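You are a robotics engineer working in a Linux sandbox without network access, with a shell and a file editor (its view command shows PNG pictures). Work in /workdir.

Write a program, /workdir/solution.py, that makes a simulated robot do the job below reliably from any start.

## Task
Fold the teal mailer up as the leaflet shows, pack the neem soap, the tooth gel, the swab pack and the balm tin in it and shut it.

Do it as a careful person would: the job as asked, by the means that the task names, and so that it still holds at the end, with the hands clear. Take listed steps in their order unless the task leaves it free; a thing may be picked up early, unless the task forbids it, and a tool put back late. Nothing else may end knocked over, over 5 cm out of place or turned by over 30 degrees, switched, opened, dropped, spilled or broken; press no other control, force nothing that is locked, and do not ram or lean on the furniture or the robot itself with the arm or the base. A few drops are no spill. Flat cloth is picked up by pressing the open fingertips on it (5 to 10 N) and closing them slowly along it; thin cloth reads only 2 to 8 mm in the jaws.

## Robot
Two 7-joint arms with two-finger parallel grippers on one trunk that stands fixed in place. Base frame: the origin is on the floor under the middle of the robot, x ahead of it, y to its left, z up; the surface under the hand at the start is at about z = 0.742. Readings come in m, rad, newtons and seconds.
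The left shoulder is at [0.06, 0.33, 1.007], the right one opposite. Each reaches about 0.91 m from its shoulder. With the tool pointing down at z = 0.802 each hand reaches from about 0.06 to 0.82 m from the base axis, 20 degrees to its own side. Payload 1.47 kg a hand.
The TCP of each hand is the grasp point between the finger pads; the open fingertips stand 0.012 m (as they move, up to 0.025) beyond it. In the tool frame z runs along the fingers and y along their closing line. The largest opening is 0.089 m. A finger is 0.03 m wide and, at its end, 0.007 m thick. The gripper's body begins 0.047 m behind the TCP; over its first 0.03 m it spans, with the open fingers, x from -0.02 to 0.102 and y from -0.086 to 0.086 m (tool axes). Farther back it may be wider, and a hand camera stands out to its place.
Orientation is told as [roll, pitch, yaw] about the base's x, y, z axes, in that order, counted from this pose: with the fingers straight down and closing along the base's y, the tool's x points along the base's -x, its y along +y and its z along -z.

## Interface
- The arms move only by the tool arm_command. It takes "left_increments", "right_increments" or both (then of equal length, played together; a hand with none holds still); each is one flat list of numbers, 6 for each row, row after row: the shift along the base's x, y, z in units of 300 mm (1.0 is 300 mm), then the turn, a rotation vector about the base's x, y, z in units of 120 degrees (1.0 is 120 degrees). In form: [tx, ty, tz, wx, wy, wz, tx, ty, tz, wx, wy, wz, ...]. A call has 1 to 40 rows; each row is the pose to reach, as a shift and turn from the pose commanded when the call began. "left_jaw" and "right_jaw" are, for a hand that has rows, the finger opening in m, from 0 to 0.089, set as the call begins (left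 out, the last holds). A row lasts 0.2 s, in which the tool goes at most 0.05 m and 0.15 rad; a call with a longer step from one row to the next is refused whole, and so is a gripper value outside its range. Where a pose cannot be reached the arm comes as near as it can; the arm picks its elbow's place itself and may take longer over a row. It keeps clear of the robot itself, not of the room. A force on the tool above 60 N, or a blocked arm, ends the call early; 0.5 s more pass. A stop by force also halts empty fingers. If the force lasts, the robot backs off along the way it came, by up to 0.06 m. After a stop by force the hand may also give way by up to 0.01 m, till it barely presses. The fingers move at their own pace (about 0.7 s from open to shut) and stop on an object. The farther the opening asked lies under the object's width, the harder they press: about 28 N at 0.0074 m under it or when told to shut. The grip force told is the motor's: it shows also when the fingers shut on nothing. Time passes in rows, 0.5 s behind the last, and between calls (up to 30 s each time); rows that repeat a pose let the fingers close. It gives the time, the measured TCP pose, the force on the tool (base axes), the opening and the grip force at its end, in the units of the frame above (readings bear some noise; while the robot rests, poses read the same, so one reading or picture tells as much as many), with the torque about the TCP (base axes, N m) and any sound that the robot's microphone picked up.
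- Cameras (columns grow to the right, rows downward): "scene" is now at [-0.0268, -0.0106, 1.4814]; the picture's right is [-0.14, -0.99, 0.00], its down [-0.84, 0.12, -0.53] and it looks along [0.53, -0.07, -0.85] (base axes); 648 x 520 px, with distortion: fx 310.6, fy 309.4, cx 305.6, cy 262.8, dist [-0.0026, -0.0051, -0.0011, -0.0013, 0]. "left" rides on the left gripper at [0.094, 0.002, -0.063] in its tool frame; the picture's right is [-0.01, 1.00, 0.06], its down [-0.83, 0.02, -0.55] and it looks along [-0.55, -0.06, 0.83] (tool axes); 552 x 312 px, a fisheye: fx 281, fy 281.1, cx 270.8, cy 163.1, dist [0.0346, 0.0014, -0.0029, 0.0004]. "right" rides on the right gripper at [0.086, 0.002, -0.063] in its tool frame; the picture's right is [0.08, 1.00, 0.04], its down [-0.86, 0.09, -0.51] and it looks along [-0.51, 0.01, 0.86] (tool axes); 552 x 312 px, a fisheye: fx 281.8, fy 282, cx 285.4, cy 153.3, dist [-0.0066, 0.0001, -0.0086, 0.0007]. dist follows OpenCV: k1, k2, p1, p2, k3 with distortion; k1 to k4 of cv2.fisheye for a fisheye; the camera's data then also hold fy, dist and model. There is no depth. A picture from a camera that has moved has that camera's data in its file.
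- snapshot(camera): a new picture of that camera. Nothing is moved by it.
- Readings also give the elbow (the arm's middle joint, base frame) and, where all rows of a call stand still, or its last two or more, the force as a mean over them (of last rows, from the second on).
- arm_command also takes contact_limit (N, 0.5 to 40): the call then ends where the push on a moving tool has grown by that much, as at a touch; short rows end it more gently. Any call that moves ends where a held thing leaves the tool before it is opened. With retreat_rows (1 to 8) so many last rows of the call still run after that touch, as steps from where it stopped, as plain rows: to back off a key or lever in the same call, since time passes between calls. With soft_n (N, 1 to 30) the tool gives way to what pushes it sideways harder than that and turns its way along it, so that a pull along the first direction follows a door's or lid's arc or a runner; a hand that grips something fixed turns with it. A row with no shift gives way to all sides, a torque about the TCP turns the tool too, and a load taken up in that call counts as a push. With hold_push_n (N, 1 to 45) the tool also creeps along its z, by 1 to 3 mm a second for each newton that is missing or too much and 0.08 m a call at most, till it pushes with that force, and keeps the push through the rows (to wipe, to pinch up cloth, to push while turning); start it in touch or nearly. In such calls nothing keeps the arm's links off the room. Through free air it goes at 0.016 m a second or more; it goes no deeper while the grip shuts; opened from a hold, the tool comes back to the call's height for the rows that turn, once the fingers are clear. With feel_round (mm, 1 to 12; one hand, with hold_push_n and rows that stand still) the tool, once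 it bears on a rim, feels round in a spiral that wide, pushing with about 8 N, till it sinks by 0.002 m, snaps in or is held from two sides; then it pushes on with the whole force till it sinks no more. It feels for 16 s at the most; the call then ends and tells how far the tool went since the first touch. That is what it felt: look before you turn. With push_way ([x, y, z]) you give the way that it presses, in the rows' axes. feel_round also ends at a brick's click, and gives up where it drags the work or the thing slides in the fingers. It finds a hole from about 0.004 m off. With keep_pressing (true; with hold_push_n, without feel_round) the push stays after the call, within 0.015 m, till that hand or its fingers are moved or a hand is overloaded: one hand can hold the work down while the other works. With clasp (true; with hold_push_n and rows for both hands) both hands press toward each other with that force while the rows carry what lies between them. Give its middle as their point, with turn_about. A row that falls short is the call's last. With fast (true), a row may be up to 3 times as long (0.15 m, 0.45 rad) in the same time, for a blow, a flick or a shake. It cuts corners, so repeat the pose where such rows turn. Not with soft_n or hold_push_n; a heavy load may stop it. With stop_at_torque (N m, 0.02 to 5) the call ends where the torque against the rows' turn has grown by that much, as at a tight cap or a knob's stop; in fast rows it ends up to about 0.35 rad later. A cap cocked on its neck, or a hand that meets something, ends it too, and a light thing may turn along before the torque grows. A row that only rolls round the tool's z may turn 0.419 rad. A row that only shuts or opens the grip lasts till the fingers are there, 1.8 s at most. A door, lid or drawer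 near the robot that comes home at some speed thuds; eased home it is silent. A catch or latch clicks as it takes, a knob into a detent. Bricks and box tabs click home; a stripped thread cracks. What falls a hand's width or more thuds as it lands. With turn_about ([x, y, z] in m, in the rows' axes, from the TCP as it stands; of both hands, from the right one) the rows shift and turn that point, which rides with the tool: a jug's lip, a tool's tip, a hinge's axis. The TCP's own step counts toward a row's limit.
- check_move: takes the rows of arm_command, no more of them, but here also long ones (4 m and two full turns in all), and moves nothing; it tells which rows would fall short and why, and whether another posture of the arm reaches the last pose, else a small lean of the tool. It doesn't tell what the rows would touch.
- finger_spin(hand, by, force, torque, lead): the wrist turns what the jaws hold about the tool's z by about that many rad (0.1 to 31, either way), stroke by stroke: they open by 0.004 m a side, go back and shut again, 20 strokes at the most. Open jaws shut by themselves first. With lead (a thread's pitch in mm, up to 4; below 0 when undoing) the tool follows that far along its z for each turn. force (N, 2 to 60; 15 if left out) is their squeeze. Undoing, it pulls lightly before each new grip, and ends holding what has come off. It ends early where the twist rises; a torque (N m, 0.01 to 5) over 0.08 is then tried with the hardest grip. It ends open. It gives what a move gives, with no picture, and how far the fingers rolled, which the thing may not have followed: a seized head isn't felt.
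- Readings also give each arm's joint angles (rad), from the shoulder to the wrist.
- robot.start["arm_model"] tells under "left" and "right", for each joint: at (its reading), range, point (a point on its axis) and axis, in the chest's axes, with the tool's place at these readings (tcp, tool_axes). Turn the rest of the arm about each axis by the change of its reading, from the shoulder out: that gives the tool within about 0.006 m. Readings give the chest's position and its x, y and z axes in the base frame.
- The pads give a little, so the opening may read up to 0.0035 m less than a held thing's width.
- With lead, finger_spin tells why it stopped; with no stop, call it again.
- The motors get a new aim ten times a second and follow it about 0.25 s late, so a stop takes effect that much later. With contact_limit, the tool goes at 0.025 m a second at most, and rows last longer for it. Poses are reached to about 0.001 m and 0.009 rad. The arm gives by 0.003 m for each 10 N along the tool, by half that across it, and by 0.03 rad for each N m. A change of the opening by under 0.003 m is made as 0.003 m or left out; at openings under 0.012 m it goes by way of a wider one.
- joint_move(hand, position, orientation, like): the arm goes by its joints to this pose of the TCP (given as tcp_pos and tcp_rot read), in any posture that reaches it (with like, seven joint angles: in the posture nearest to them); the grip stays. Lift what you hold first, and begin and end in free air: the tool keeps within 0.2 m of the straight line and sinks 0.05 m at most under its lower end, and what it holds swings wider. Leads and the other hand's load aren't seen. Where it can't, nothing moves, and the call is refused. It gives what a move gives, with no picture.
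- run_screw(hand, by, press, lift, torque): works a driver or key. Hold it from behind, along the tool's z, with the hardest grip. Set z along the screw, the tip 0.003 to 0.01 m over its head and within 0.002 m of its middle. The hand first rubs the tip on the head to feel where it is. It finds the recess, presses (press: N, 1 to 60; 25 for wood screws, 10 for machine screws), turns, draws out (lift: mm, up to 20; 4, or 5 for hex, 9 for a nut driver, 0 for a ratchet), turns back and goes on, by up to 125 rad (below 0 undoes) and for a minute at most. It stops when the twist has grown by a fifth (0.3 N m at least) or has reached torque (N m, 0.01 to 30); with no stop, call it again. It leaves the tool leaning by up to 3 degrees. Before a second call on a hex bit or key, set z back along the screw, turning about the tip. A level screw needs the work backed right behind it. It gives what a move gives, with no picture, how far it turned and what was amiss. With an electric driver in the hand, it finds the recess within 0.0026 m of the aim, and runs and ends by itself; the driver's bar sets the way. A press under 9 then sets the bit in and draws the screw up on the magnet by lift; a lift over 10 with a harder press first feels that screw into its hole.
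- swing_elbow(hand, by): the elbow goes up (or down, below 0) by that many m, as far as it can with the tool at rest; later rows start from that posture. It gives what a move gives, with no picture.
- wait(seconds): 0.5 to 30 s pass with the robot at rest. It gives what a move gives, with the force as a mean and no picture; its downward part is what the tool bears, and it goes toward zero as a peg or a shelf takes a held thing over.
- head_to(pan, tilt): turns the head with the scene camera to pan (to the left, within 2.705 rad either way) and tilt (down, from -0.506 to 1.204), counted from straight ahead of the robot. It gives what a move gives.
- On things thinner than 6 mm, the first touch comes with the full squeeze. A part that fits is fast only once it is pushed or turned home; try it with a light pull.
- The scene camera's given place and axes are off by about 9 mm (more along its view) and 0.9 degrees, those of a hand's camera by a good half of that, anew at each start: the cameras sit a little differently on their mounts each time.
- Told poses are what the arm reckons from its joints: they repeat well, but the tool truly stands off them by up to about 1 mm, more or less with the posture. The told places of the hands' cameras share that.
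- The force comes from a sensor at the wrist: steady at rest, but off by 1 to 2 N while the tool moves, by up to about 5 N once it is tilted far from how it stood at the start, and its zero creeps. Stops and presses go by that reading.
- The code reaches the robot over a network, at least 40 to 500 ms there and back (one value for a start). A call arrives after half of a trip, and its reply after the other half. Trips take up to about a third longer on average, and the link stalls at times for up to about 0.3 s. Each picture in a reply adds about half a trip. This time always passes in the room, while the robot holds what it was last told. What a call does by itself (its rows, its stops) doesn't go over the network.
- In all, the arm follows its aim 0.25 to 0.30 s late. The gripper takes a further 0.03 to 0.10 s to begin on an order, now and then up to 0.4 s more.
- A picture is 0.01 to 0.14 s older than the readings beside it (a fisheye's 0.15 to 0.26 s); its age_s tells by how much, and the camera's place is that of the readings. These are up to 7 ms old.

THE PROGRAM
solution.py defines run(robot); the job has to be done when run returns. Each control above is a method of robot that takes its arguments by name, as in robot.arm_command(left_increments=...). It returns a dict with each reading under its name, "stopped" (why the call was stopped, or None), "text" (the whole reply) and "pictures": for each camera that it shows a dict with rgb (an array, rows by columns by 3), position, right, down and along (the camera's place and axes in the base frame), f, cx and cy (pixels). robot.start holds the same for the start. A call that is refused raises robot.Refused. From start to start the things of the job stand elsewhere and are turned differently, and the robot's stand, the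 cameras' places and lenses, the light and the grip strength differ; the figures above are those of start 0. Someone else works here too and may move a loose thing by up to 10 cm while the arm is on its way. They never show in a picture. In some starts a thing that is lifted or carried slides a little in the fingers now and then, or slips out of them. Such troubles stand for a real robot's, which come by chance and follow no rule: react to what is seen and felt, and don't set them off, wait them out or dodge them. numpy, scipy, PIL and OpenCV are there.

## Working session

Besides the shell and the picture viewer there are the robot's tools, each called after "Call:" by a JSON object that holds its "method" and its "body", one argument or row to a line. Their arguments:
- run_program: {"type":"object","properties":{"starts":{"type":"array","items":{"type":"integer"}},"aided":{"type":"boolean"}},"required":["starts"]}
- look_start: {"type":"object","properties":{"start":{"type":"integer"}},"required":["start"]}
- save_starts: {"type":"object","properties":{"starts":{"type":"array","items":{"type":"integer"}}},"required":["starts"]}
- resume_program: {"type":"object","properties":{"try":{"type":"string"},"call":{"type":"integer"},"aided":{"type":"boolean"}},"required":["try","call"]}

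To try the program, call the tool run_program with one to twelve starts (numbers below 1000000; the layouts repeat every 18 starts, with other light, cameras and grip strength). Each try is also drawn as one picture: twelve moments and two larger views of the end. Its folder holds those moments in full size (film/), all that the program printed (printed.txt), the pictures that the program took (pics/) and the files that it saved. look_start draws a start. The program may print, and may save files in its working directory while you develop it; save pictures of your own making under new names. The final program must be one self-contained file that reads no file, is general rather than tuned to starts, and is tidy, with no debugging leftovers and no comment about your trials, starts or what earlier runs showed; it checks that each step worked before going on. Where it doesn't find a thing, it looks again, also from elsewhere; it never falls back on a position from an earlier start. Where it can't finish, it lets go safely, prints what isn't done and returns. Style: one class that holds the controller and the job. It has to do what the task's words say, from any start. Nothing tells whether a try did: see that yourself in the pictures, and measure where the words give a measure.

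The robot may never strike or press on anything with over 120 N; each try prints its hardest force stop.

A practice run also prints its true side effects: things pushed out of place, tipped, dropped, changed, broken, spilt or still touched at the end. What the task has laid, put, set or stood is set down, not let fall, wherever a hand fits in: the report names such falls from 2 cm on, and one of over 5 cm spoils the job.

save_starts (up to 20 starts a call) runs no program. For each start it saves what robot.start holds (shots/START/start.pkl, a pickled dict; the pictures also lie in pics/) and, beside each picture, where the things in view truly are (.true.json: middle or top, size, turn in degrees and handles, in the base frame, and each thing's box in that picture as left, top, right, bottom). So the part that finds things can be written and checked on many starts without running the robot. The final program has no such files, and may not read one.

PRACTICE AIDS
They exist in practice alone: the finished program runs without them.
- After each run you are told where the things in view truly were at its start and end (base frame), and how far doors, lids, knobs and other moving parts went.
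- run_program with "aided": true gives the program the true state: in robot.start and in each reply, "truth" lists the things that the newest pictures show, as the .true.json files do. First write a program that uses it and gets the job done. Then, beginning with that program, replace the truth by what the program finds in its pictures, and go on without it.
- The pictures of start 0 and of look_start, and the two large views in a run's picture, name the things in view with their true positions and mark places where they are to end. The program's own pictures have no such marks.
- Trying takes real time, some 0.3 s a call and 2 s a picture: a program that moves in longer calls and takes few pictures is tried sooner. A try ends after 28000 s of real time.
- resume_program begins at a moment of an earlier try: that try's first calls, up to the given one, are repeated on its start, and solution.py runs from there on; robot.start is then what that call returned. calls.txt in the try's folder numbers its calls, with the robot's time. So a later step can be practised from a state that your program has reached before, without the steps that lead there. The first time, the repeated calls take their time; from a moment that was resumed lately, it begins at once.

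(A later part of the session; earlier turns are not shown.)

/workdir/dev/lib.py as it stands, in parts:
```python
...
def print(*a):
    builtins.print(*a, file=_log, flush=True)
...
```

```bash
cd /workdir; ls; ls dev
```

```text
__pycache__
dev
pics
runs
shots
solution.py
start0
tmp
arm.py
e1.py
e2.py
e3.py
e4.py
e5.py
e6.py
e7.py
hist.py
kin.py
lg.sh
lib.py
mk.sh
mont.py
r.py
```

```bash
cd /workdir/dev; cat lib.py; cat kin.py; cat mk.sh lg.sh mont.py
```

```text
import numpy as np, cv2, pickle, time
from scipy.spatial.transform import Rotation as Rot, Slerp
np.set_printoptions(precision=4, suppress=True, linewidth=200)
R0 = np.diag([-1.0, 1.0, -1.0])
def rx(a): return Rot.from_euler('x', a, degrees=True).as_matrix()
def ry(a): return Rot.from_euler('y', a, degrees=True).as_matrix()
def rz(a): return Rot.from_euler('z', a, degrees=True).as_matrix()
def rpy2R(r): return Rot.from_euler('xyz', r).as_matrix() @ R0
def R2rpy(R): return Rot.from_matrix(R @ R0.T).as_euler('xyz')
def project(c, P):
    P = np.asarray(P, float)
    d = P - c['position']
    x, y, z = d @ np.asarray(c['right']), d @ np.asarray(c['down']), d @ np.asarray(c['along'])
    k = c['dist']
    if c['model'] == 'fisheye':
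        r = np.hypot(x, y) + 1e-12
        t = np.arctan2(r, z); t2 = t * t
        s = t * (1 + t2 * (k[0] + t2 * (k[1] + t2 * (k[2] + t2 * k[3])))) / r
        u, v = x * s, y * s
    else:
        z = np.maximum(z, 1e-3)
        a, b = x / z, y / z; r2 = a * a + b * b
        g = 1 + r2 * (k[0] + r2 * (k[1] + r2 * k[4]))
        u = a * g + 2 * k[2] * a * b + k[3] * (r2 + 2 * a * a)
        v = b * g + k[2] * (r2 + 2 * b * b) + 2 * k[3] * a * b
    return np.stack([c['cx'] + c['f'] * u, c['cy'] + c['fy'] * v], -1)
def rays(c, px):
    px = np.asarray(px, float).reshape(-1, 1, 2)
    K = np.array([[c['f'], 0, c['cx']], [0, c['fy'], c['cy']], [0, 0, 1.]])
    if c['model'] == 'fisheye':
        n = cv2.fisheye.undistortPoints(px, K, np.asarray(c['dist'], float))
    else:
        n = cv2.undistortPoints(px, K, np.asarray(c['dist'], float))
    n = n.reshape(-1, 2)
    d = n[:, :1] * np.asarray(c['right']) + n[:, 1:] * np.asarray(c['down']) + np.asarray(c['along'])
    return d / np.linalg.norm(d, axis=1, keepdims=True)
def on_plane(c, px, z):
    d = rays(c, px); p = np.asarray(c['position'])
    return p + d * ((z - p[2]) / d[:, 2:])

class Bot:
    def __init__(s, robot):
        s.r = robot; s.last = robot.start; s.n = 0; s.hist = []
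        s.sync()
    def sync(s, hands=('left', 'right')):
        if not hasattr(s, 'cmd'): s.cmd = {}
        for h in hands: s.cmd[h] = s.pose(h)
    def pose(s, h):
        return np.array(s.last[h + '_tcp_pos'], float), rpy2R(s.last[h + '_tcp_rot'])
    def snap(s, cam, name=None):
        r = s.r.snapshot(camera=cam); s.n += 1
        p = r['pictures'][cam]
        if name: pickle.dump(dict(pic=p, truth=r.get('truth'), last={k: v for k, v in s.last.items() if k != 'pictures'}), open(name + '.pkl', 'wb'))
        s.truth = r.get('truth')
        return p
    def go(s, left=None, right=None, lj=None, rj=None, step=0.04, astep=0.13, hold=0, **kw):
        """left/right: list of (pos,R) waypoints"""
        W = {h: ([w] if isinstance(w, tuple) else list(w)) for h, w in (('left', left), ('right', right)) if w is not None}
        for h, j in (('left', lj), ('right', rj)):
            if j is not None and h not in W: W[h] = [s.cmd[h]]
        m = max(len(w) for w in W.values())
        for h in W: W[h] = [s.cmd[h]] + W[h] + [W[h][-1]] * (m - len(W[h]))
        rows = {h: [] for h in W}
        for i in range(m):
            n = 1
            for h in W:
                (p0, A), (p1, B) = W[h][i], W[h][i + 1]
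                n = max(n, int(np.ceil(np.linalg.norm(np.array(p1) - p0) / step - 1e-6)), int(np.ceil(Rot.from_matrix(B @ A.T).magnitude() / astep - 1e-6)))
            for h in W:
                (p0, A), (p1, B) = W[h][i], W[h][i + 1]
                rv = Rot.from_matrix(B @ A.T).as_rotvec()
                for k in range(1, n + 1):
                    rows[h].append((np.array(p0) + (np.array(p1) - p0) * k / n, Rot.from_rotvec(rv * k / n).as_matrix() @ A))
        for h in rows: rows[h] += [rows[h][-1]] * hold
        N = len(next(iter(rows.values())))
        a = -40
        while a + 40 < N:
            a += 40
            args = dict(kw)
            for h in rows:
                p0, A = s.cmd[h]
                args[h + '_increments'] = [float(v) for p, B in rows[h][a:a + 40] for v in np.r_[(p - p0) / 0.3, Rot.from_matrix(B @ A.T).as_rotvec() / np.radians(120)]]
            if lj is not None: args['left_jaw'] = lj
            if rj is not None: args['right_jaw'] = rj
            q0 = {h: s.last[h + '_joint angles'] for h in rows}
            s.last = s.r.arm_command(**args); s.n += 1
            for h in rows: s.hist.append((s.n, h, q0[h], rows[h][a:a + 40], s.last[h + '_joint angles']))
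            pickle.dump(s.hist, open('hist.pkl', 'wb'))
            for h in rows:
                q = s.last[h + '_joint angles']
                if q[3] > 2.8 or q[3] < 0.6 or max(abs(q[i]) for i in (0, 2, 4, 6)) > 2.9 or q[5] < -1.4: print('   NEAR', h, np.round(q, 2))
            if s.last['stopped'] and 'left the tool' in s.last['stopped']:
                print('STOPPED', s.last['stopped'][:70]); s.sync(rows)
                k = a + int(s.last['stopped'].split()[3]) - 1
                return s.go(**{h: rows[h][min(k, N - 1):] for h in rows}, lj=lj, rj=rj, **kw)
            if s.last['stopped']:
                print('STOPPED', s.last['stopped']); s.sync(rows); break
            for h in rows: s.cmd[h] = rows[h][a:a + 40][-1]
            if 'hold_push_n' in kw or 'soft_n' in kw: s.sync(rows)
            ex = [l for l in s.last['text'].splitlines() if not l.startswith(('clock', 'left_', 'right_', 'chest', 'head', 'left joints', 'right joints', 'stops so far'))]
            if ex: print('   TEXT', ex)
            for h in rows:
                e = np.linalg.norm(s.pose(h)[0] - s.cmd[h][0]); an = Rot.from_matrix(s.pose(h)[1] @ s.cmd[h][1].T).magnitude()
                if h + ' hand out of reach' in s.last['text']:
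                    print('   SHORT', h, round(e * 1000, 1), round(an, 3), s.last[h + '_joint angles']); s.sync([h]); raise SystemExit
        return s.last
    def rep(s, tag=''):
        L = s.last
        print(f"[{tag}] t={L['clock']}", *[f"| {h[0].upper()} err={np.round((s.pose(h)[0]-s.cmd[h][0])*1000,1).tolist()} {np.degrees(Rot.from_matrix(s.pose(h)[1]@s.cmd[h][1].T).magnitude()):.1f}d F={L[h+'_wrist_force']} w={L[h+'_gripper_width']*1000:.1f} g={L[h+'_grip_force']}" for h in ('left', 'right')])

def tipz(w): return -29.9 + np.sqrt(55.0 ** 2 - (w / 2 - 9.0) ** 2)
SH = {'front wall': 'FW', 'back wall': 'BW', 'lid': 'LID', 'tuck flap': 'TUCK', 'front ear': 'fe', 'back ear': 'be', 'outer wall': 'ow', 'wall top': 'wt', 'inner wall': 'iw', 'lid wing': 'wg'}
class Exp(Bot):
    def frame(s, c, yaw, z):
        s.c = np.array([c[0], c[1], z]); s.Rm = rz(yaw); s.yaw = yaw
    def frame_truth(s, z):
        m = [t for t in s.last['truth'] if t['name'] == 'teal mailer'][0]
        s.frame(m['centre'], m['yaw'], z)
    def P(s, u, v, z, yaw=0, lu=0, lv=0, w=0, ref=(0, 0, 0)):
        """tip point (mm, mailer frame); lu/lv lean the hand's top toward +u/+v"""
        R = s.Rm @ Rot.from_rotvec(np.radians([-lv, lu, 0])).as_matrix() @ rz(90 + yaw) @ R0
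        return s.c + s.Rm @ np.array([u, v, z]) / 1000 - R @ (np.array(ref) + [0, 0, tipz(w)]) / 1000, R
    def tip(s, h):
        p, R = s.pose(h)
        return s.Rm.T @ (p - s.c) * 1000 + s.Rm.T @ R @ [0, 0, tipz(s.last[h + '_gripper_width'] * 1000)]
    def st(s, tag=''):
        L = s.last; o = f'[{s.n} {tag}]'
        for h in ('left', 'right'):
            F = s.Rm.T @ np.array(L.get(h + '_mean force', L[h + '_wrist_force']))
            o += f' {h[0].upper()}{np.round(s.tip(h),1).tolist()} F{np.round(F,1).tolist()} w{L[h+"_gripper_width"]*1000:.1f}'
        print(o.replace(', ', ','), s.ang(L.get('truth')))
    def ang(s, T):
        o = []; m = ''
        for t in T or []:
            n = t['name']
            if n == 'teal mailer':
                m = f"M{np.round(s.Rm.T@(np.array(t['centre'])-s.c)*1000).astype(int).tolist()} y{t['yaw']-s.yaw:.0f} t{t['tilt']} "
            if 'now' in t:
                n = n[12:]; k = ''
                if n.startswith(('left', 'right')): k = n[0].upper(); n = n.split(' ', 1)[1]
                if abs(t['now']) > 0.5: o.append(f"{k}{SH[n]}={t['now']:.0f}")
        return m + ' '.join(sorted(o))
    def look(s, cam, name=None):
        p = s.snap(cam, name); print('   look', cam, s.ang(s.truth)); return p
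import builtins
_log = open('log.txt', 'w')
def print(*a):
    builtins.print(*a, file=_log, flush=True)
def turned(pose, point, axis, deg):
    T = Rot.from_rotvec(np.radians(deg) * np.asarray(axis, float)).as_matrix()
    return point + T @ (pose[0] - point), T @ pose[1]
class Ex2(Exp):
    def W(s, u, v, z): return s.c + s.Rm @ np.array([u, v, z]) / 1000
    def about(s, pose, uvz, axis, deg): return turned(pose, s.W(*uvz), s.Rm @ np.array(axis, float), deg)
    def shift(s, pose, u=0, v=0, z=0): return pose[0] + s.Rm @ np.array([u, v, z]) / 1000, pose[1]
    def up(s, h, z): return s.shift(s.cmd[h], z=z)
    def place(s, h, pose):
        if not hasattr(s, 'K'): s.K = {k: Kin(ARM[k]) for k in ('left', 'right')}
        sg = 1 if h == 'left' else -1
        w = pose[0] - 0.25 * pose[1][:, 2] - [0.06, 0.33 * sg, 0]; az = -sg * np.arctan2(w[1], w[0])
        best = None
        for j7 in (-2, 0, 2):
            q, e, a = s.K[h].ik(pose, [az, 0, 0, 2.1, 0, 1.0, j7], bias=lambda q: -np.eye(7)[2] * q[2], gain=0.8)
            if best is None or e + a < best[0] - 0.5: best = e + a, q
        s.last = s.r.joint_move(hand=h, position=pose[0].tolist(), orientation=R2rpy(pose[1]).tolist(), like=best[1].tolist()); s.n += 1
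        s.cmd[h] = pose
        if s.last['stopped'] or np.abs(best[1] - s.last[h + '_joint angles']).max() > 0.3: print('   place', h, np.round(best[1], 2), np.round(s.last[h + '_joint angles'], 2), s.last['stopped'])
class Kin:
    def __init__(s, m, chest=(0, 0, 1.007)):
        s.q0 = np.array(m['at']); s.lim = np.array(m['range']); s.p = np.array(m['point']) + chest
        a = np.array(m['axis']); s.a = a / np.linalg.norm(a, axis=1, keepdims=True)
        s.t = np.array(m['tcp']) + chest; s.R = Rot.from_matrix(np.array(m['tool_axes']).T).as_matrix()
    def fk(s, q):
        R, t = np.eye(3), np.zeros(3); P, A = [], []
        for p, a, d in zip(s.p, s.a, q - s.q0):
            P.append(R @ p + t); A.append(R @ a)
            T = cv2.Rodrigues(a * d)[0]
            t = R @ (p - T @ p) + t; R = R @ T
        e = R @ s.t + t; P, A = np.array(P), np.array(A)
        return e, R @ s.R, np.vstack([np.cross(A, e - P).T, A.T]), P
    def ik(s, pose, q, bias=None, gain=0.0, n=30):
        q = np.array(q, float)
        for i in range(n):
            e, R, J, P = s.fk(q)
            err = np.r_[pose[0] - e, Rot.from_matrix(pose[1] @ R.T).as_rotvec()]
            if bias is None and np.linalg.norm(err) < 1e-5: break
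            Ji = J.T @ np.linalg.inv(J @ J.T + 1e-4 * np.eye(6))
            dq = Ji @ err
            if bias is not None and i < n - 4: dq += (np.eye(7) - Ji @ J) @ (gain * bias(q))
            dq *= min(1, 0.3 / (np.abs(dq).max() + 1e-9))
            q = np.clip(q + dq, s.lim[:, 0], s.lim[:, 1])
        return q, np.linalg.norm(err[:3]) * 1000, np.degrees(np.linalg.norm(err[3:]))
#!/bin/bash
cd /workdir/dev; cat "$@" > /workdir/solution.py; python3 -m py_compile /workdir/solution.py
#!/bin/bash
d=$(ls -d /workdir/runs/*/ | tail -1); echo $d; sed -E -e 's/ [A-Za-z]*=-?1\b//g' -e 's/ [LR](fe|be|iw|ow|wt)=(8[6-9]|9[0-3])//g' $d/log.txt | cut -c1-200
import sys,cv2,numpy as np,glob,os
# usage: mont.py out cols scale [r] files...
out,cols,sc=sys.argv[1],int(sys.argv[2]),float(sys.argv[3]); fs=sys.argv[4:]
ims=[]
for f in fs:
    im=cv2.imread(f)
    if 'left' in f or 'right' in f: im=im[::-1,::-1]
    im=cv2.resize(im,None,fx=sc,fy=sc,interpolation=cv2.INTER_CUBIC)
    cv2.putText(im,os.path.basename(f)[:-4],(4,16),0,0.5,(0,255,255),1); ims.append(im)
H=max(i.shape[0] for i in ims);W=max(i.shape[1] for i in ims)
ims=[cv2.copyMakeBorder(i,0,H-i.shape[0],0,W-i.shape[1],0) for i in ims]
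while len(ims)%cols: ims.append(ims[0]*0)
cv2.imwrite(out,np.vstack([np.hstack(ims[i:i+cols]) for i in range(0,len(ims),cols)]))
```

```bash
cd /workdir/dev; cat e5.py; cat e6.py; cat e7.py; cat r.py
```

```text
ZT = 0.7423
def cage(b):
    P = b.P
    b.frame([0.463, 0.0128], -99.6, ZT)
    def L(z, g=0): return P(-155 - g, 72 + g, z, yaw=180)
    def R(z, g=0): return P(155 + g, -72 - g, z, yaw=180)
    b.place('left', L(120)); b.place('right', R(120))
    b.go(left=L(25, 4), right=R(25, 4), lj=0, rj=0)
    b.go(left=[L(-1, 4), L(-1)], right=[R(-1, 4), R(-1)], step=0.004, hold=2); b.st('caged')
    b.frame([0.42, 0.04], -90, ZT)
    b.go(left=L(-1), right=R(-1), step=0.008, hold=2); b.st('moved')
    b.go(left=L(20, 4), right=R(20, 4))
    b.go(left=P(-178, 100, 15, yaw=180), right=P(178, 100, 15, yaw=180))
    b.go(left=P(-178, 100, -1, yaw=180), right=P(178, 100, -1, yaw=180), step=0.004)
    b.frame([0.396, 0.04], -90, ZT)
    b.go(left=P(-178, 64, -1, yaw=180), right=P(178, 64, -1, yaw=180), step=0.008, hold=2); b.st('pushed')
    b.go(left=P(-178, 70, 40, yaw=180), right=P(178, 70, 40, yaw=180))
def front(b):
    P = b.P; U = 25
    def W(a):
        r = np.radians(a); lean = np.interp(a, [20, 60], [20, 0]); d = np.interp(a, [0, 50], [28, 10])
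        if a <= 80: return P(U, -52.4 - 48.5 * np.cos(r), 1.5 + 48.5 * np.sin(r), yaw=180, lu=8, lv=-lean, ref=(15, 0, -d))
        return P(U, -52.4 - 40 * np.cos(r) - 1.5 * np.sin(r), 1.5 + 40 * np.sin(r) - 1.5 * np.cos(r), yaw=180, lu=8, ref=(15, 7, 0))
    def H(z): return P(0, 25 + min(z - 3, 0) * 0.4, z, yaw=180, lu=-30, lv=12, ref=(15, -7, 0))
    b.go(left=H(20), right=b.shift(W(0), v=-10, z=50))
    b.go(left=H(-14), right=b.shift(W(0), v=-6), step=0.005, hold=2); b.st('hold')
    for a0, a in ((0, 150),):
        b.go(right=[W(x) for x in range(a0, a + 1, 5)], hold=2, step=0.01); b.st(f'bend{a}')
    b.go(right=W(151), hold=22); b.st('dwell')
    b.go(right=[W(x) for x in range(125, 64, -10)], hold=2); b.st('free')
    b.go(right=b.shift(b.cmd['right'], u=100, z=60), left=H(70)); b.look('scene')
def back(b):
    P = b.P
    def G(z): return P(28, -52.4 - (z - 1.5) * 0.176, z, yaw=90, lv=-10)
    b.place('right', P(200, 180, 130, yaw=-90, lu=50))
    b.go(left=G(70), lj=0.04)
    b.go(left=G(22), step=0.02)
    b.go(lj=0, hold=4); b.st('grip')
    def T(a, z=0, roll=0): return b.shift(b.about(b.about(G(22), (0, -52.4, 0), (1, 0, 0), a), (-150, 0, 0), (0, -1, 0), roll), z=z)
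    a = T(0, 4)
    b.frame([0.43, 0.0], -90, ZT)
    def Rod(a, u=62, off=0):
        r = np.radians(a); e = np.radians(a + min(a * 0.8, 10))
        n = np.array([-np.sin(e), np.cos(e)])
        q = np.array([52.4 + 49 * np.cos(r) + 122 * np.cos(e), 1.5 + 49 * np.sin(r) + 122 * np.sin(e)])
        q -= n * (1.5 + off + max(7 * abs(n[0]) + 15 * abs(n[1]), 13 * abs(n[0]) + 8 * abs(n[1])) + max(0, n[1]) * 8)
        return P(u, q[0], q[1], yaw=-90, lu=70)
    b.go(left=[a, T(0, 4), T(0, 0, 20)], right=[b.cmd['right'], P(150, 200, 80, yaw=-90, lu=60), P(130, 228, 32, yaw=-90, lu=70)], step=0.03, hold=2); b.st('tipped')
    b.go(right=P(62, 226, 32, yaw=-90, lu=70), step=0.02, hold=2); b.st('under')
    b.go(left=T(8), hold=2); b.st('rest')
    b.go(lj=0.04, hold=4); b.st('released')
    def H(z): return P(30, -15 + min(z - 3, 0) * 0.4, z, yaw=0, lu=-25, lv=-10, ref=(15, 7, 0))
    b.go(left=b.up('left', 55))
    b.go(left=[H(75), H(25)], lj=0); b.st('above')
    b.go(left=H(-8), step=0.004, hold=2); b.st('hold')
    for a0, a in ((20, 75),):
        b.go(right=[Rod(x) for x in range(a0, a + 1, 5)], hold=2); b.st(f'bend{a}')
    b.go(right=[Rod(x) for x in range(65, 20, -10)], hold=2); b.st('free')
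    def S(z): return P(-186, min(z - 3, 0) * 0.4, z, yaw=90, lu=-35, w=60, ref=(-15, 0, 0))
    b.go(left=[H(30), P(-150, 0, 80, lu=-25)])
    b.go(left=[S(70), S(20)], lj=0.06)
    b.go(left=S(-6), step=0.004, hold=2); b.st('hold2')
    def F(a, d, lu=10, off=0):
        r = np.radians(a)
        return P(0, 52.4 + d * np.cos(r) + (1.5 + off) * np.sin(r), 1.5 + d * np.sin(r) - (1.5 + off) * np.cos(r), yaw=-90, lu=lu, ref=(-15, -7, 0))
    b.go(right=[Rod(x) for x in range(35, 131, 5)], hold=2); b.st('bend130')
    b.go(right=[F(134, 140, 60), F(134, 110, 30), F(134, 70), F(134, 40)], step=0.02, hold=2); b.st('slid')
    b.go(right=F(151, 40), step=0.005, hold=22); b.st('dwell')
    b.go(right=[F(134, 40), F(130, 110, 30), F(130, 150, 60)] + [Rod(x) for x in range(120, 60, -10)], hold=2); b.st('free')
    b.go(right=b.shift(b.cmd['right'], u=100), left=S(70)); b.look('scene')
HN = {1: 'right', -1: 'left'}
def mv(b, s, path, jaw=None, **kw):
    if jaw is not None: kw['rj' if s > 0 else 'lj'] = jaw / 1000
    if path is not None: kw[HN[s]] = path
    return b.go(**kw)
def Grip(b, s, z=24, th=86):
    return b.P(30 * s, -52.4 - (z - 1.5) / np.tan(np.radians(th)), z, yaw=-90 * s, lu=35 * s, lv=(th - 90) * 0.9)
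def GripP(b, s, z=24, th=86):
    return b.about(b.P(30 * s, -52.4, z, yaw=-90 * s, lu=35 * s), (0, -52.4, 1.5), (1, 0, 0), 90 - th)
def take(b, s):
    b.place(HN[s], b.shift(GripP(b, s, 110, 86), u=40 * s))
    mv(b, s, GripP(b, s, 70, 86), 36)
    mv(b, s, GripP(b, s, 26, 86), step=0.02)
    mv(b, s, None, 0, hold=3)
    mv(b, s, GripP(b, s, 24, 86), hold=2); b.st('grip')
def leave(b, s):
    mv(b, s, GripP(b, s, 26, 86), 30, hold=2)
    mv(b, s, [GripP(b, s, 80, 86), b.shift(GripP(b, s, 110, 86), u=130 * s)])
def ears(b, s):
    def E(k, e, z=22, off=0):
        r = np.radians(e); d = np.interp(e, [90, 135], [32, 40]); h = 5.4 * abs(np.sin(r)) + 15 * abs(np.cos(r)) + 1.5 + off
        return b.P(s * (94.8 + d * np.cos(r) + h * np.sin(r)), k * (54 - d * np.sin(r) + h * np.cos(r)), z, yaw=-12 * s, lu=40 * s)
    b.place(HN[s], b.shift(E(1, 0, 70, 8), u=50 * s))
    mv(b, s, [b.shift(E(1, 0, 22, 10), u=40 * s), E(1, 0, 22, 10)], 0); b.st('behind')
    mv(b, s, [E(1, e) for e in range(0, 151, 10)], hold=18); b.st('back ear')
    mv(b, s, [E(1, e) for e in range(120, 59, -20)] + [b.shift(E(-1, 0, 22, 0), u=45 * s, v=30), b.shift(E(-1, 0, 22, 10), u=40 * s), E(-1, 0, 22, 10)], hold=2); b.st('free')
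    mv(b, s, [E(-1, e) for e in range(0, 151, 10)], hold=18); b.st('front ear')
    mv(b, s, [E(-1, e) for e in range(120, 59, -20)] + [b.shift(E(-1, 60, 90), u=60 * s)], hold=2); b.st('free')
def side(b, s):
    P = b.P
    def W(a, off=0):
        r = np.radians(a); lean = np.interp(a, [30, 80], [35, 0])
        return P(s * (98.2 + off + 103.5 * np.cos(r)), 0, 1.5 + 103.5 * np.sin(r), yaw=-90 * s, lu=lean * s, ref=(15, 0, -np.interp(a, [15, 40], [8, 15])))
    b.place(HN[s], b.shift(W(20, 20), z=50))
    g = GripP(b, -s, 26, 86)
    mv(b, -s, b.about(g, (-100 * s, 0, 0), (0, -s, 0), 9))
    mv(b, s, [W(16, 20), W(16, -3)], step=0.02, hold=2); b.st('under')
    mv(b, -s, GripP(b, -s, 22, 88), step=0.004, hold=2); b.st('down')
    for a in (35, 55, 75, 95, 105):
        mv(b, s, [W(x) for x in range(a - (15 if a < 100 else 5), a + 1, 5)], hold=2); b.st(f'up{a}')
    mv(b, s, [W(a) for a in range(90, 39, -10)] + [W(40, 30)], hold=2); b.st('free')
def roll(b, s):
    P = b.P; w = 36
    def Q(u, z, w=w): return P(s * (u + 7 + w / 2), -3, z, w=w)
    def A(a):
        r = np.radians(a); d = np.interp(a, [0, 90], [42, 31.5])
        return Q(96.5 - d * np.sin(r) + 1.5 * np.cos(r), 50.5 + d * np.cos(r) + 1.5 * np.sin(r))
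    mv(b, s, Q(195, 62), w)
    mv(b, s, [Q(160, 62), Q(130, 85), A(0)], step=0.015, hold=2); b.st('A0')
    mv(b, s, [A(a) for a in range(10, 91, 10)], hold=2); b.st('A90')
    mv(b, s, [Q(72, 52), Q(80, 50), Q(80, 45)], step=0.003, hold=22); b.st('dwell')
    mv(b, s, Q(65, 46), step=0.004, hold=2); b.st('in')
    for z in (35, 18):
        mv(b, s, Q(66, z), step=0.005, hold=2); b.st(f'z{z}')
    for ww in (16, 6):
        mv(b, s, P(s * min(100.5 - ww / 2, 94.75), -3, 14, w=ww), ww, hold=4); b.st(f'w{ww}')
    mv(b, s, None, 24, hold=3); b.st('open')
    mv(b, s, P(s * 94.75, -3, 62, w=24))
    mv(b, s, P(s * 94.75, -3, 58), 0, hold=3)
    mv(b, s, P(s * 94.75, -3, 38), step=0.003, hold=5); b.st('pressed')
    mv(b, s, P(s * 94.75, -3, 62)); b.st('up')
def side2(b, s):
    P = b.P
    def W(a, off=0):
        r = np.radians(a); lean = np.interp(a, [30, 80], [35, 0])
        return P(s * (98.2 + off + 103.5 * np.cos(r)), 0, 1.5 + 103.5 * np.sin(r), yaw=-90 * s, lu=lean * s, ref=(15, 0, -np.interp(a, [15, 40], [8, 15])))
    b.place(HN[s], b.shift(W(20, 20), z=50))
    g = P(-s * 94.75, 0, 20, w=9)
    mv(b, -s, b.about(g, (-100 * s, 0, 0), (0, -s, 0), 9))
    mv(b, s, [W(16, 20), W(16, -3)], step=0.02, hold=2); b.st('under')
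    mv(b, -s, b.shift(g, z=-3), step=0.004, hold=2); b.st('down')
    mv(b, s, [W(x) for x in range(20, 106, 5)], hold=2); b.st('up')
    mv(b, s, [W(a) for a in range(90, 39, -10)] + [W(40, 30)], hold=2); b.st('free')
def flap(b, s, top=135):
    P = b.P; v0 = 56
    def G(a, u=68): return b.about(P(s * u, v0, 152.4 + 36, yaw=-90 * s, lu=90 * s), (0, v0, 152.4), (1, 0, 0), a)
    b.place(HN[s], G(0, 120))
    mv(b, s, G(0), 40, step=0.02)
    mv(b, s, None, 0, hold=3); b.st('flap held')
    for a0, a in ((0, 60), (60, 100), (100, top)):
        mv(b, s, [G(x) for x in range(a0 + 5, a + 1, 5)], hold=2); b.st(f'flap{a}')
    mv(b, s, G(top), hold=20); b.st('dwell')
    mv(b, s, [G(x) for x in range(top, int(top * 0.62), -5)], hold=2); b.st('back')
    mv(b, s, None, 20, hold=3); b.st('open')
    mv(b, s, G(top * 0.62, 150)); b.st('out')
def wing(b, s, pinch=24):
    P = b.P; w = 40; v0 = 55; z = 104
    def Q(u, n, w=w): return P(s * u, v0 - n + w / 2, z, yaw=-90 * s, lu=90 * s, w=w)
    def A(a):
        r = np.radians(a); d = 34
        return Q(87 + d * np.cos(r) + 1.5 * np.sin(r), d * np.sin(r) - 1.5 * np.cos(r) - 7)
    mv(b, s, [Q(150, -30), Q(121, -25)], w); b.st('behind')
    for a in (30, 60, 90):
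        mv(b, s, [A(a - 20), A(a - 10), A(a)], hold=2, step=0.01); b.st(f'A{a}')
    for u in (70, 46):
        mv(b, s, Q(u, 29), step=0.005, hold=2); b.st(f'u{u}')
    mv(b, s, Q(46, pinch - 1.5, pinch), pinch, hold=25); b.st('pinch'); b.look(HN[s])
    mv(b, s, Q(46, 58, 62), 62, step=0.005, hold=2); mv(b, s, Q(135, 58, 62), step=0.02); b.st('out')
def off(b):
    m = [t for t in b.last['truth'] if t['name'] == 'teal mailer']
    if m and np.linalg.norm(np.array(m[0]['centre']) - b.c) > 0.012: raise SystemExit
def stop(b, s):
    def B(z, g=0, u=0): return b.P(u, 54.5 + g, z, yaw=180, lv=25, w=60, ref=(-15, 0, 0))
    b.place(HN[s], B(110, 50, 200 * s))
    mv(b, s, [B(50, 50, 170 * s), B(30, 40), B(25, 0)], 60, step=0.02, hold=2); b.st('stop')
def lower(b, s):
    def K(th, r=100.5): return b.P(0, 50 - r * np.sin(np.radians(th)), 50.5 + r * np.cos(np.radians(th)), w=40)
    mv(b, s, b.shift(b.cmd[HN[s]], u=40 * s, z=130)); b.place(HN[s], b.shift(K(0), z=80, u=150 * s))
    mv(b, s, [b.shift(K(0), z=60), b.shift(K(0), z=25)], 40)
    mv(b, s, K(0), step=0.005, hold=2); b.st('on top')
    for th in (15, 30, 45, 60, 75):
        mv(b, s, [K(th - 10), K(th - 5), K(th)], hold=2); b.st(f'lid{th}'); off(b)
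    mv(b, s, K(78), hold=15)
    mv(b, s, [K(t) for t in range(70, 29, -10)] + [K(30, 130)], hold=2); b.st('free'); off(b)
def tuck(b, s):
    P = b.P
    def V(th, w, a=45, c=28, ph=116):
        r = np.radians(ph)
        rear = np.array([1.5, 102 - a]); fr = np.array([-c * np.sin(r) + 1.5 * np.cos(r), 102 + c * np.cos(r) + 1.5 * np.sin(r)])
        d = (fr - rear) / np.linalg.norm(fr - rear); w = w or np.linalg.norm(fr - rear); m = rear + d * w / 2
        return b.about(P(0, 52.4 + m[0], 50.5 + m[1], yaw=-90 * s, lv=np.degrees(np.arcsin(d[1])), w=w), (0, 52.4, 50.5), (1, 0, 0), th), w
    mv(b, s, b.shift(V(50, 88)[0], z=75), 88)
    mv(b, s, V(50, 88)[0], step=0.015, hold=2); b.st('ready'); off(b)
    w = V(57, 0)[1]
    mv(b, s, V(54, 0)[0], w - 1, step=0.007, hold=4); b.st('pinch'); off(b)
    for th in (60, 65, 70, 73):
        mv(b, s, V(th, 0)[0], step=0.004, hold=2); b.st(f'th{th}'); off(b)
    b.look(HN[s])
    mv(b, s, V(73, 70)[0], 70, step=0.005, hold=3); b.st('opened')
    mv(b, s, b.up(HN[s], 90), step=0.01, hold=3); b.st('up'); b.look(HN[s]); off(b)
def home(b, s):
    def C(z): return b.P(0, -35, z, yaw=-90 * s)
    mv(b, s, C(160), 0, hold=2)
    for z in (80, 65, 56, 52, 48, 42):
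        mv(b, s, C(z), step=0.004, hold=3); b.st(f'z{z}')
    mv(b, s, C(42), hold=20)
    mv(b, s, C(120), hold=10); b.st('up'); b.look(HN[s])
    b.last = b.r.wait(seconds=10); b.n += 1; b.st('waited')
def run(robot):
    b = Ex2(robot); P = b.P
    b.frame([0.431, 0.001], -90, ZT); b.n = 195
    try:
        mv(b, -1, b.shift(b.cmd['left'], u=-70, z=40))
        leave(b, 1); lower(b, 1); mv(b, 1, P(120, -40, 190, yaw=-90)); stop(b, -1); tuck(b, 1); home(b, 1)
    except SystemExit: pass
```

View /workdir/start0/pics/000_scene.png

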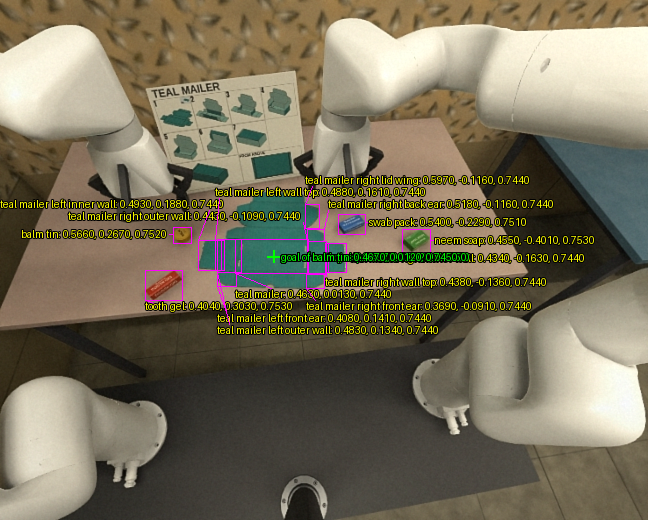

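```bash
cd /workdir; ls tmp runs; ls shots/0 shots/0/pics; cat shots/0/pics/000_scene.true.json | python3 -c "
import json,sys
for t in json.load(sys.stdin): print(t)" | cut -c1-330; cat tmp/top.py
```

```text
runs:
002_start0
003_start0
004_start0
005_start0
006_start0
007_start0
008_start0
009_start0
010_start0
011_start0
012_start0
013_start0
014_start0
015_start0
016_start0
017_start0
018_start0
019_start0
020_start0
021_start0
022_start0
023_start0
024_start0
025_start0
026_start0
027_start0
028_start0
029_start0
030_start0
031_start0
032_start0
033_start0
034_start0
035_start0
036_start0
037_start0

tmp:
a.png
am.py
b.png
gr.py
log.txt
m.png
m0.png
m1.png
top.png
top.py
shots/0:
pics
start.pkl

shots/0/pics:
000_left.json
000_left.png
000_left.true.json
000_right.json
000_right.png
000_right.true.json
000_scene.json
000_scene.png
000_scene.true.json
time_s
things
import sys; sys.path.insert(0,'/workdir/dev')
from lib import *
from builtins import print
import json
ims=[]
for k in range(18):
    st=pickle.load(open(f'/workdir/shots/{k}/start.pkl','rb')); c=st['pictures']['scene']
    X,Y=np.meshgrid(np.arange(1.0,0.0,-0.004),np.arange(0.72,-0.72,-0.004),indexing='ij')
    px=project(c,np.stack([X,Y,X*0+0.742],-1)).astype(np.float32)
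    im=cv2.remap(c['rgb'],px[...,0],px[...,1],cv2.INTER_LINEAR)
    im=(255*(im/255.)**0.7).astype(np.uint8)
    for x in (0.1,0.2,0.3,0.4): cv2.line(im,(170,int((1-x)/0.004)),(190,int((1-x)/0.004)),(255,255,0),1)
    cv2.putText(im,str(k),(5,20),0,0.7,(255,255,0),2)
    ims.append(im)
M=np.vstack([np.hstack(ims[i*5:i*5+5]+[ims[0]*0]*(5-len(ims[i*5:i*5+5]))) for i in range(4)])
cv2.imwrite('/workdir/tmp/top.png',M[...,::-1])
```

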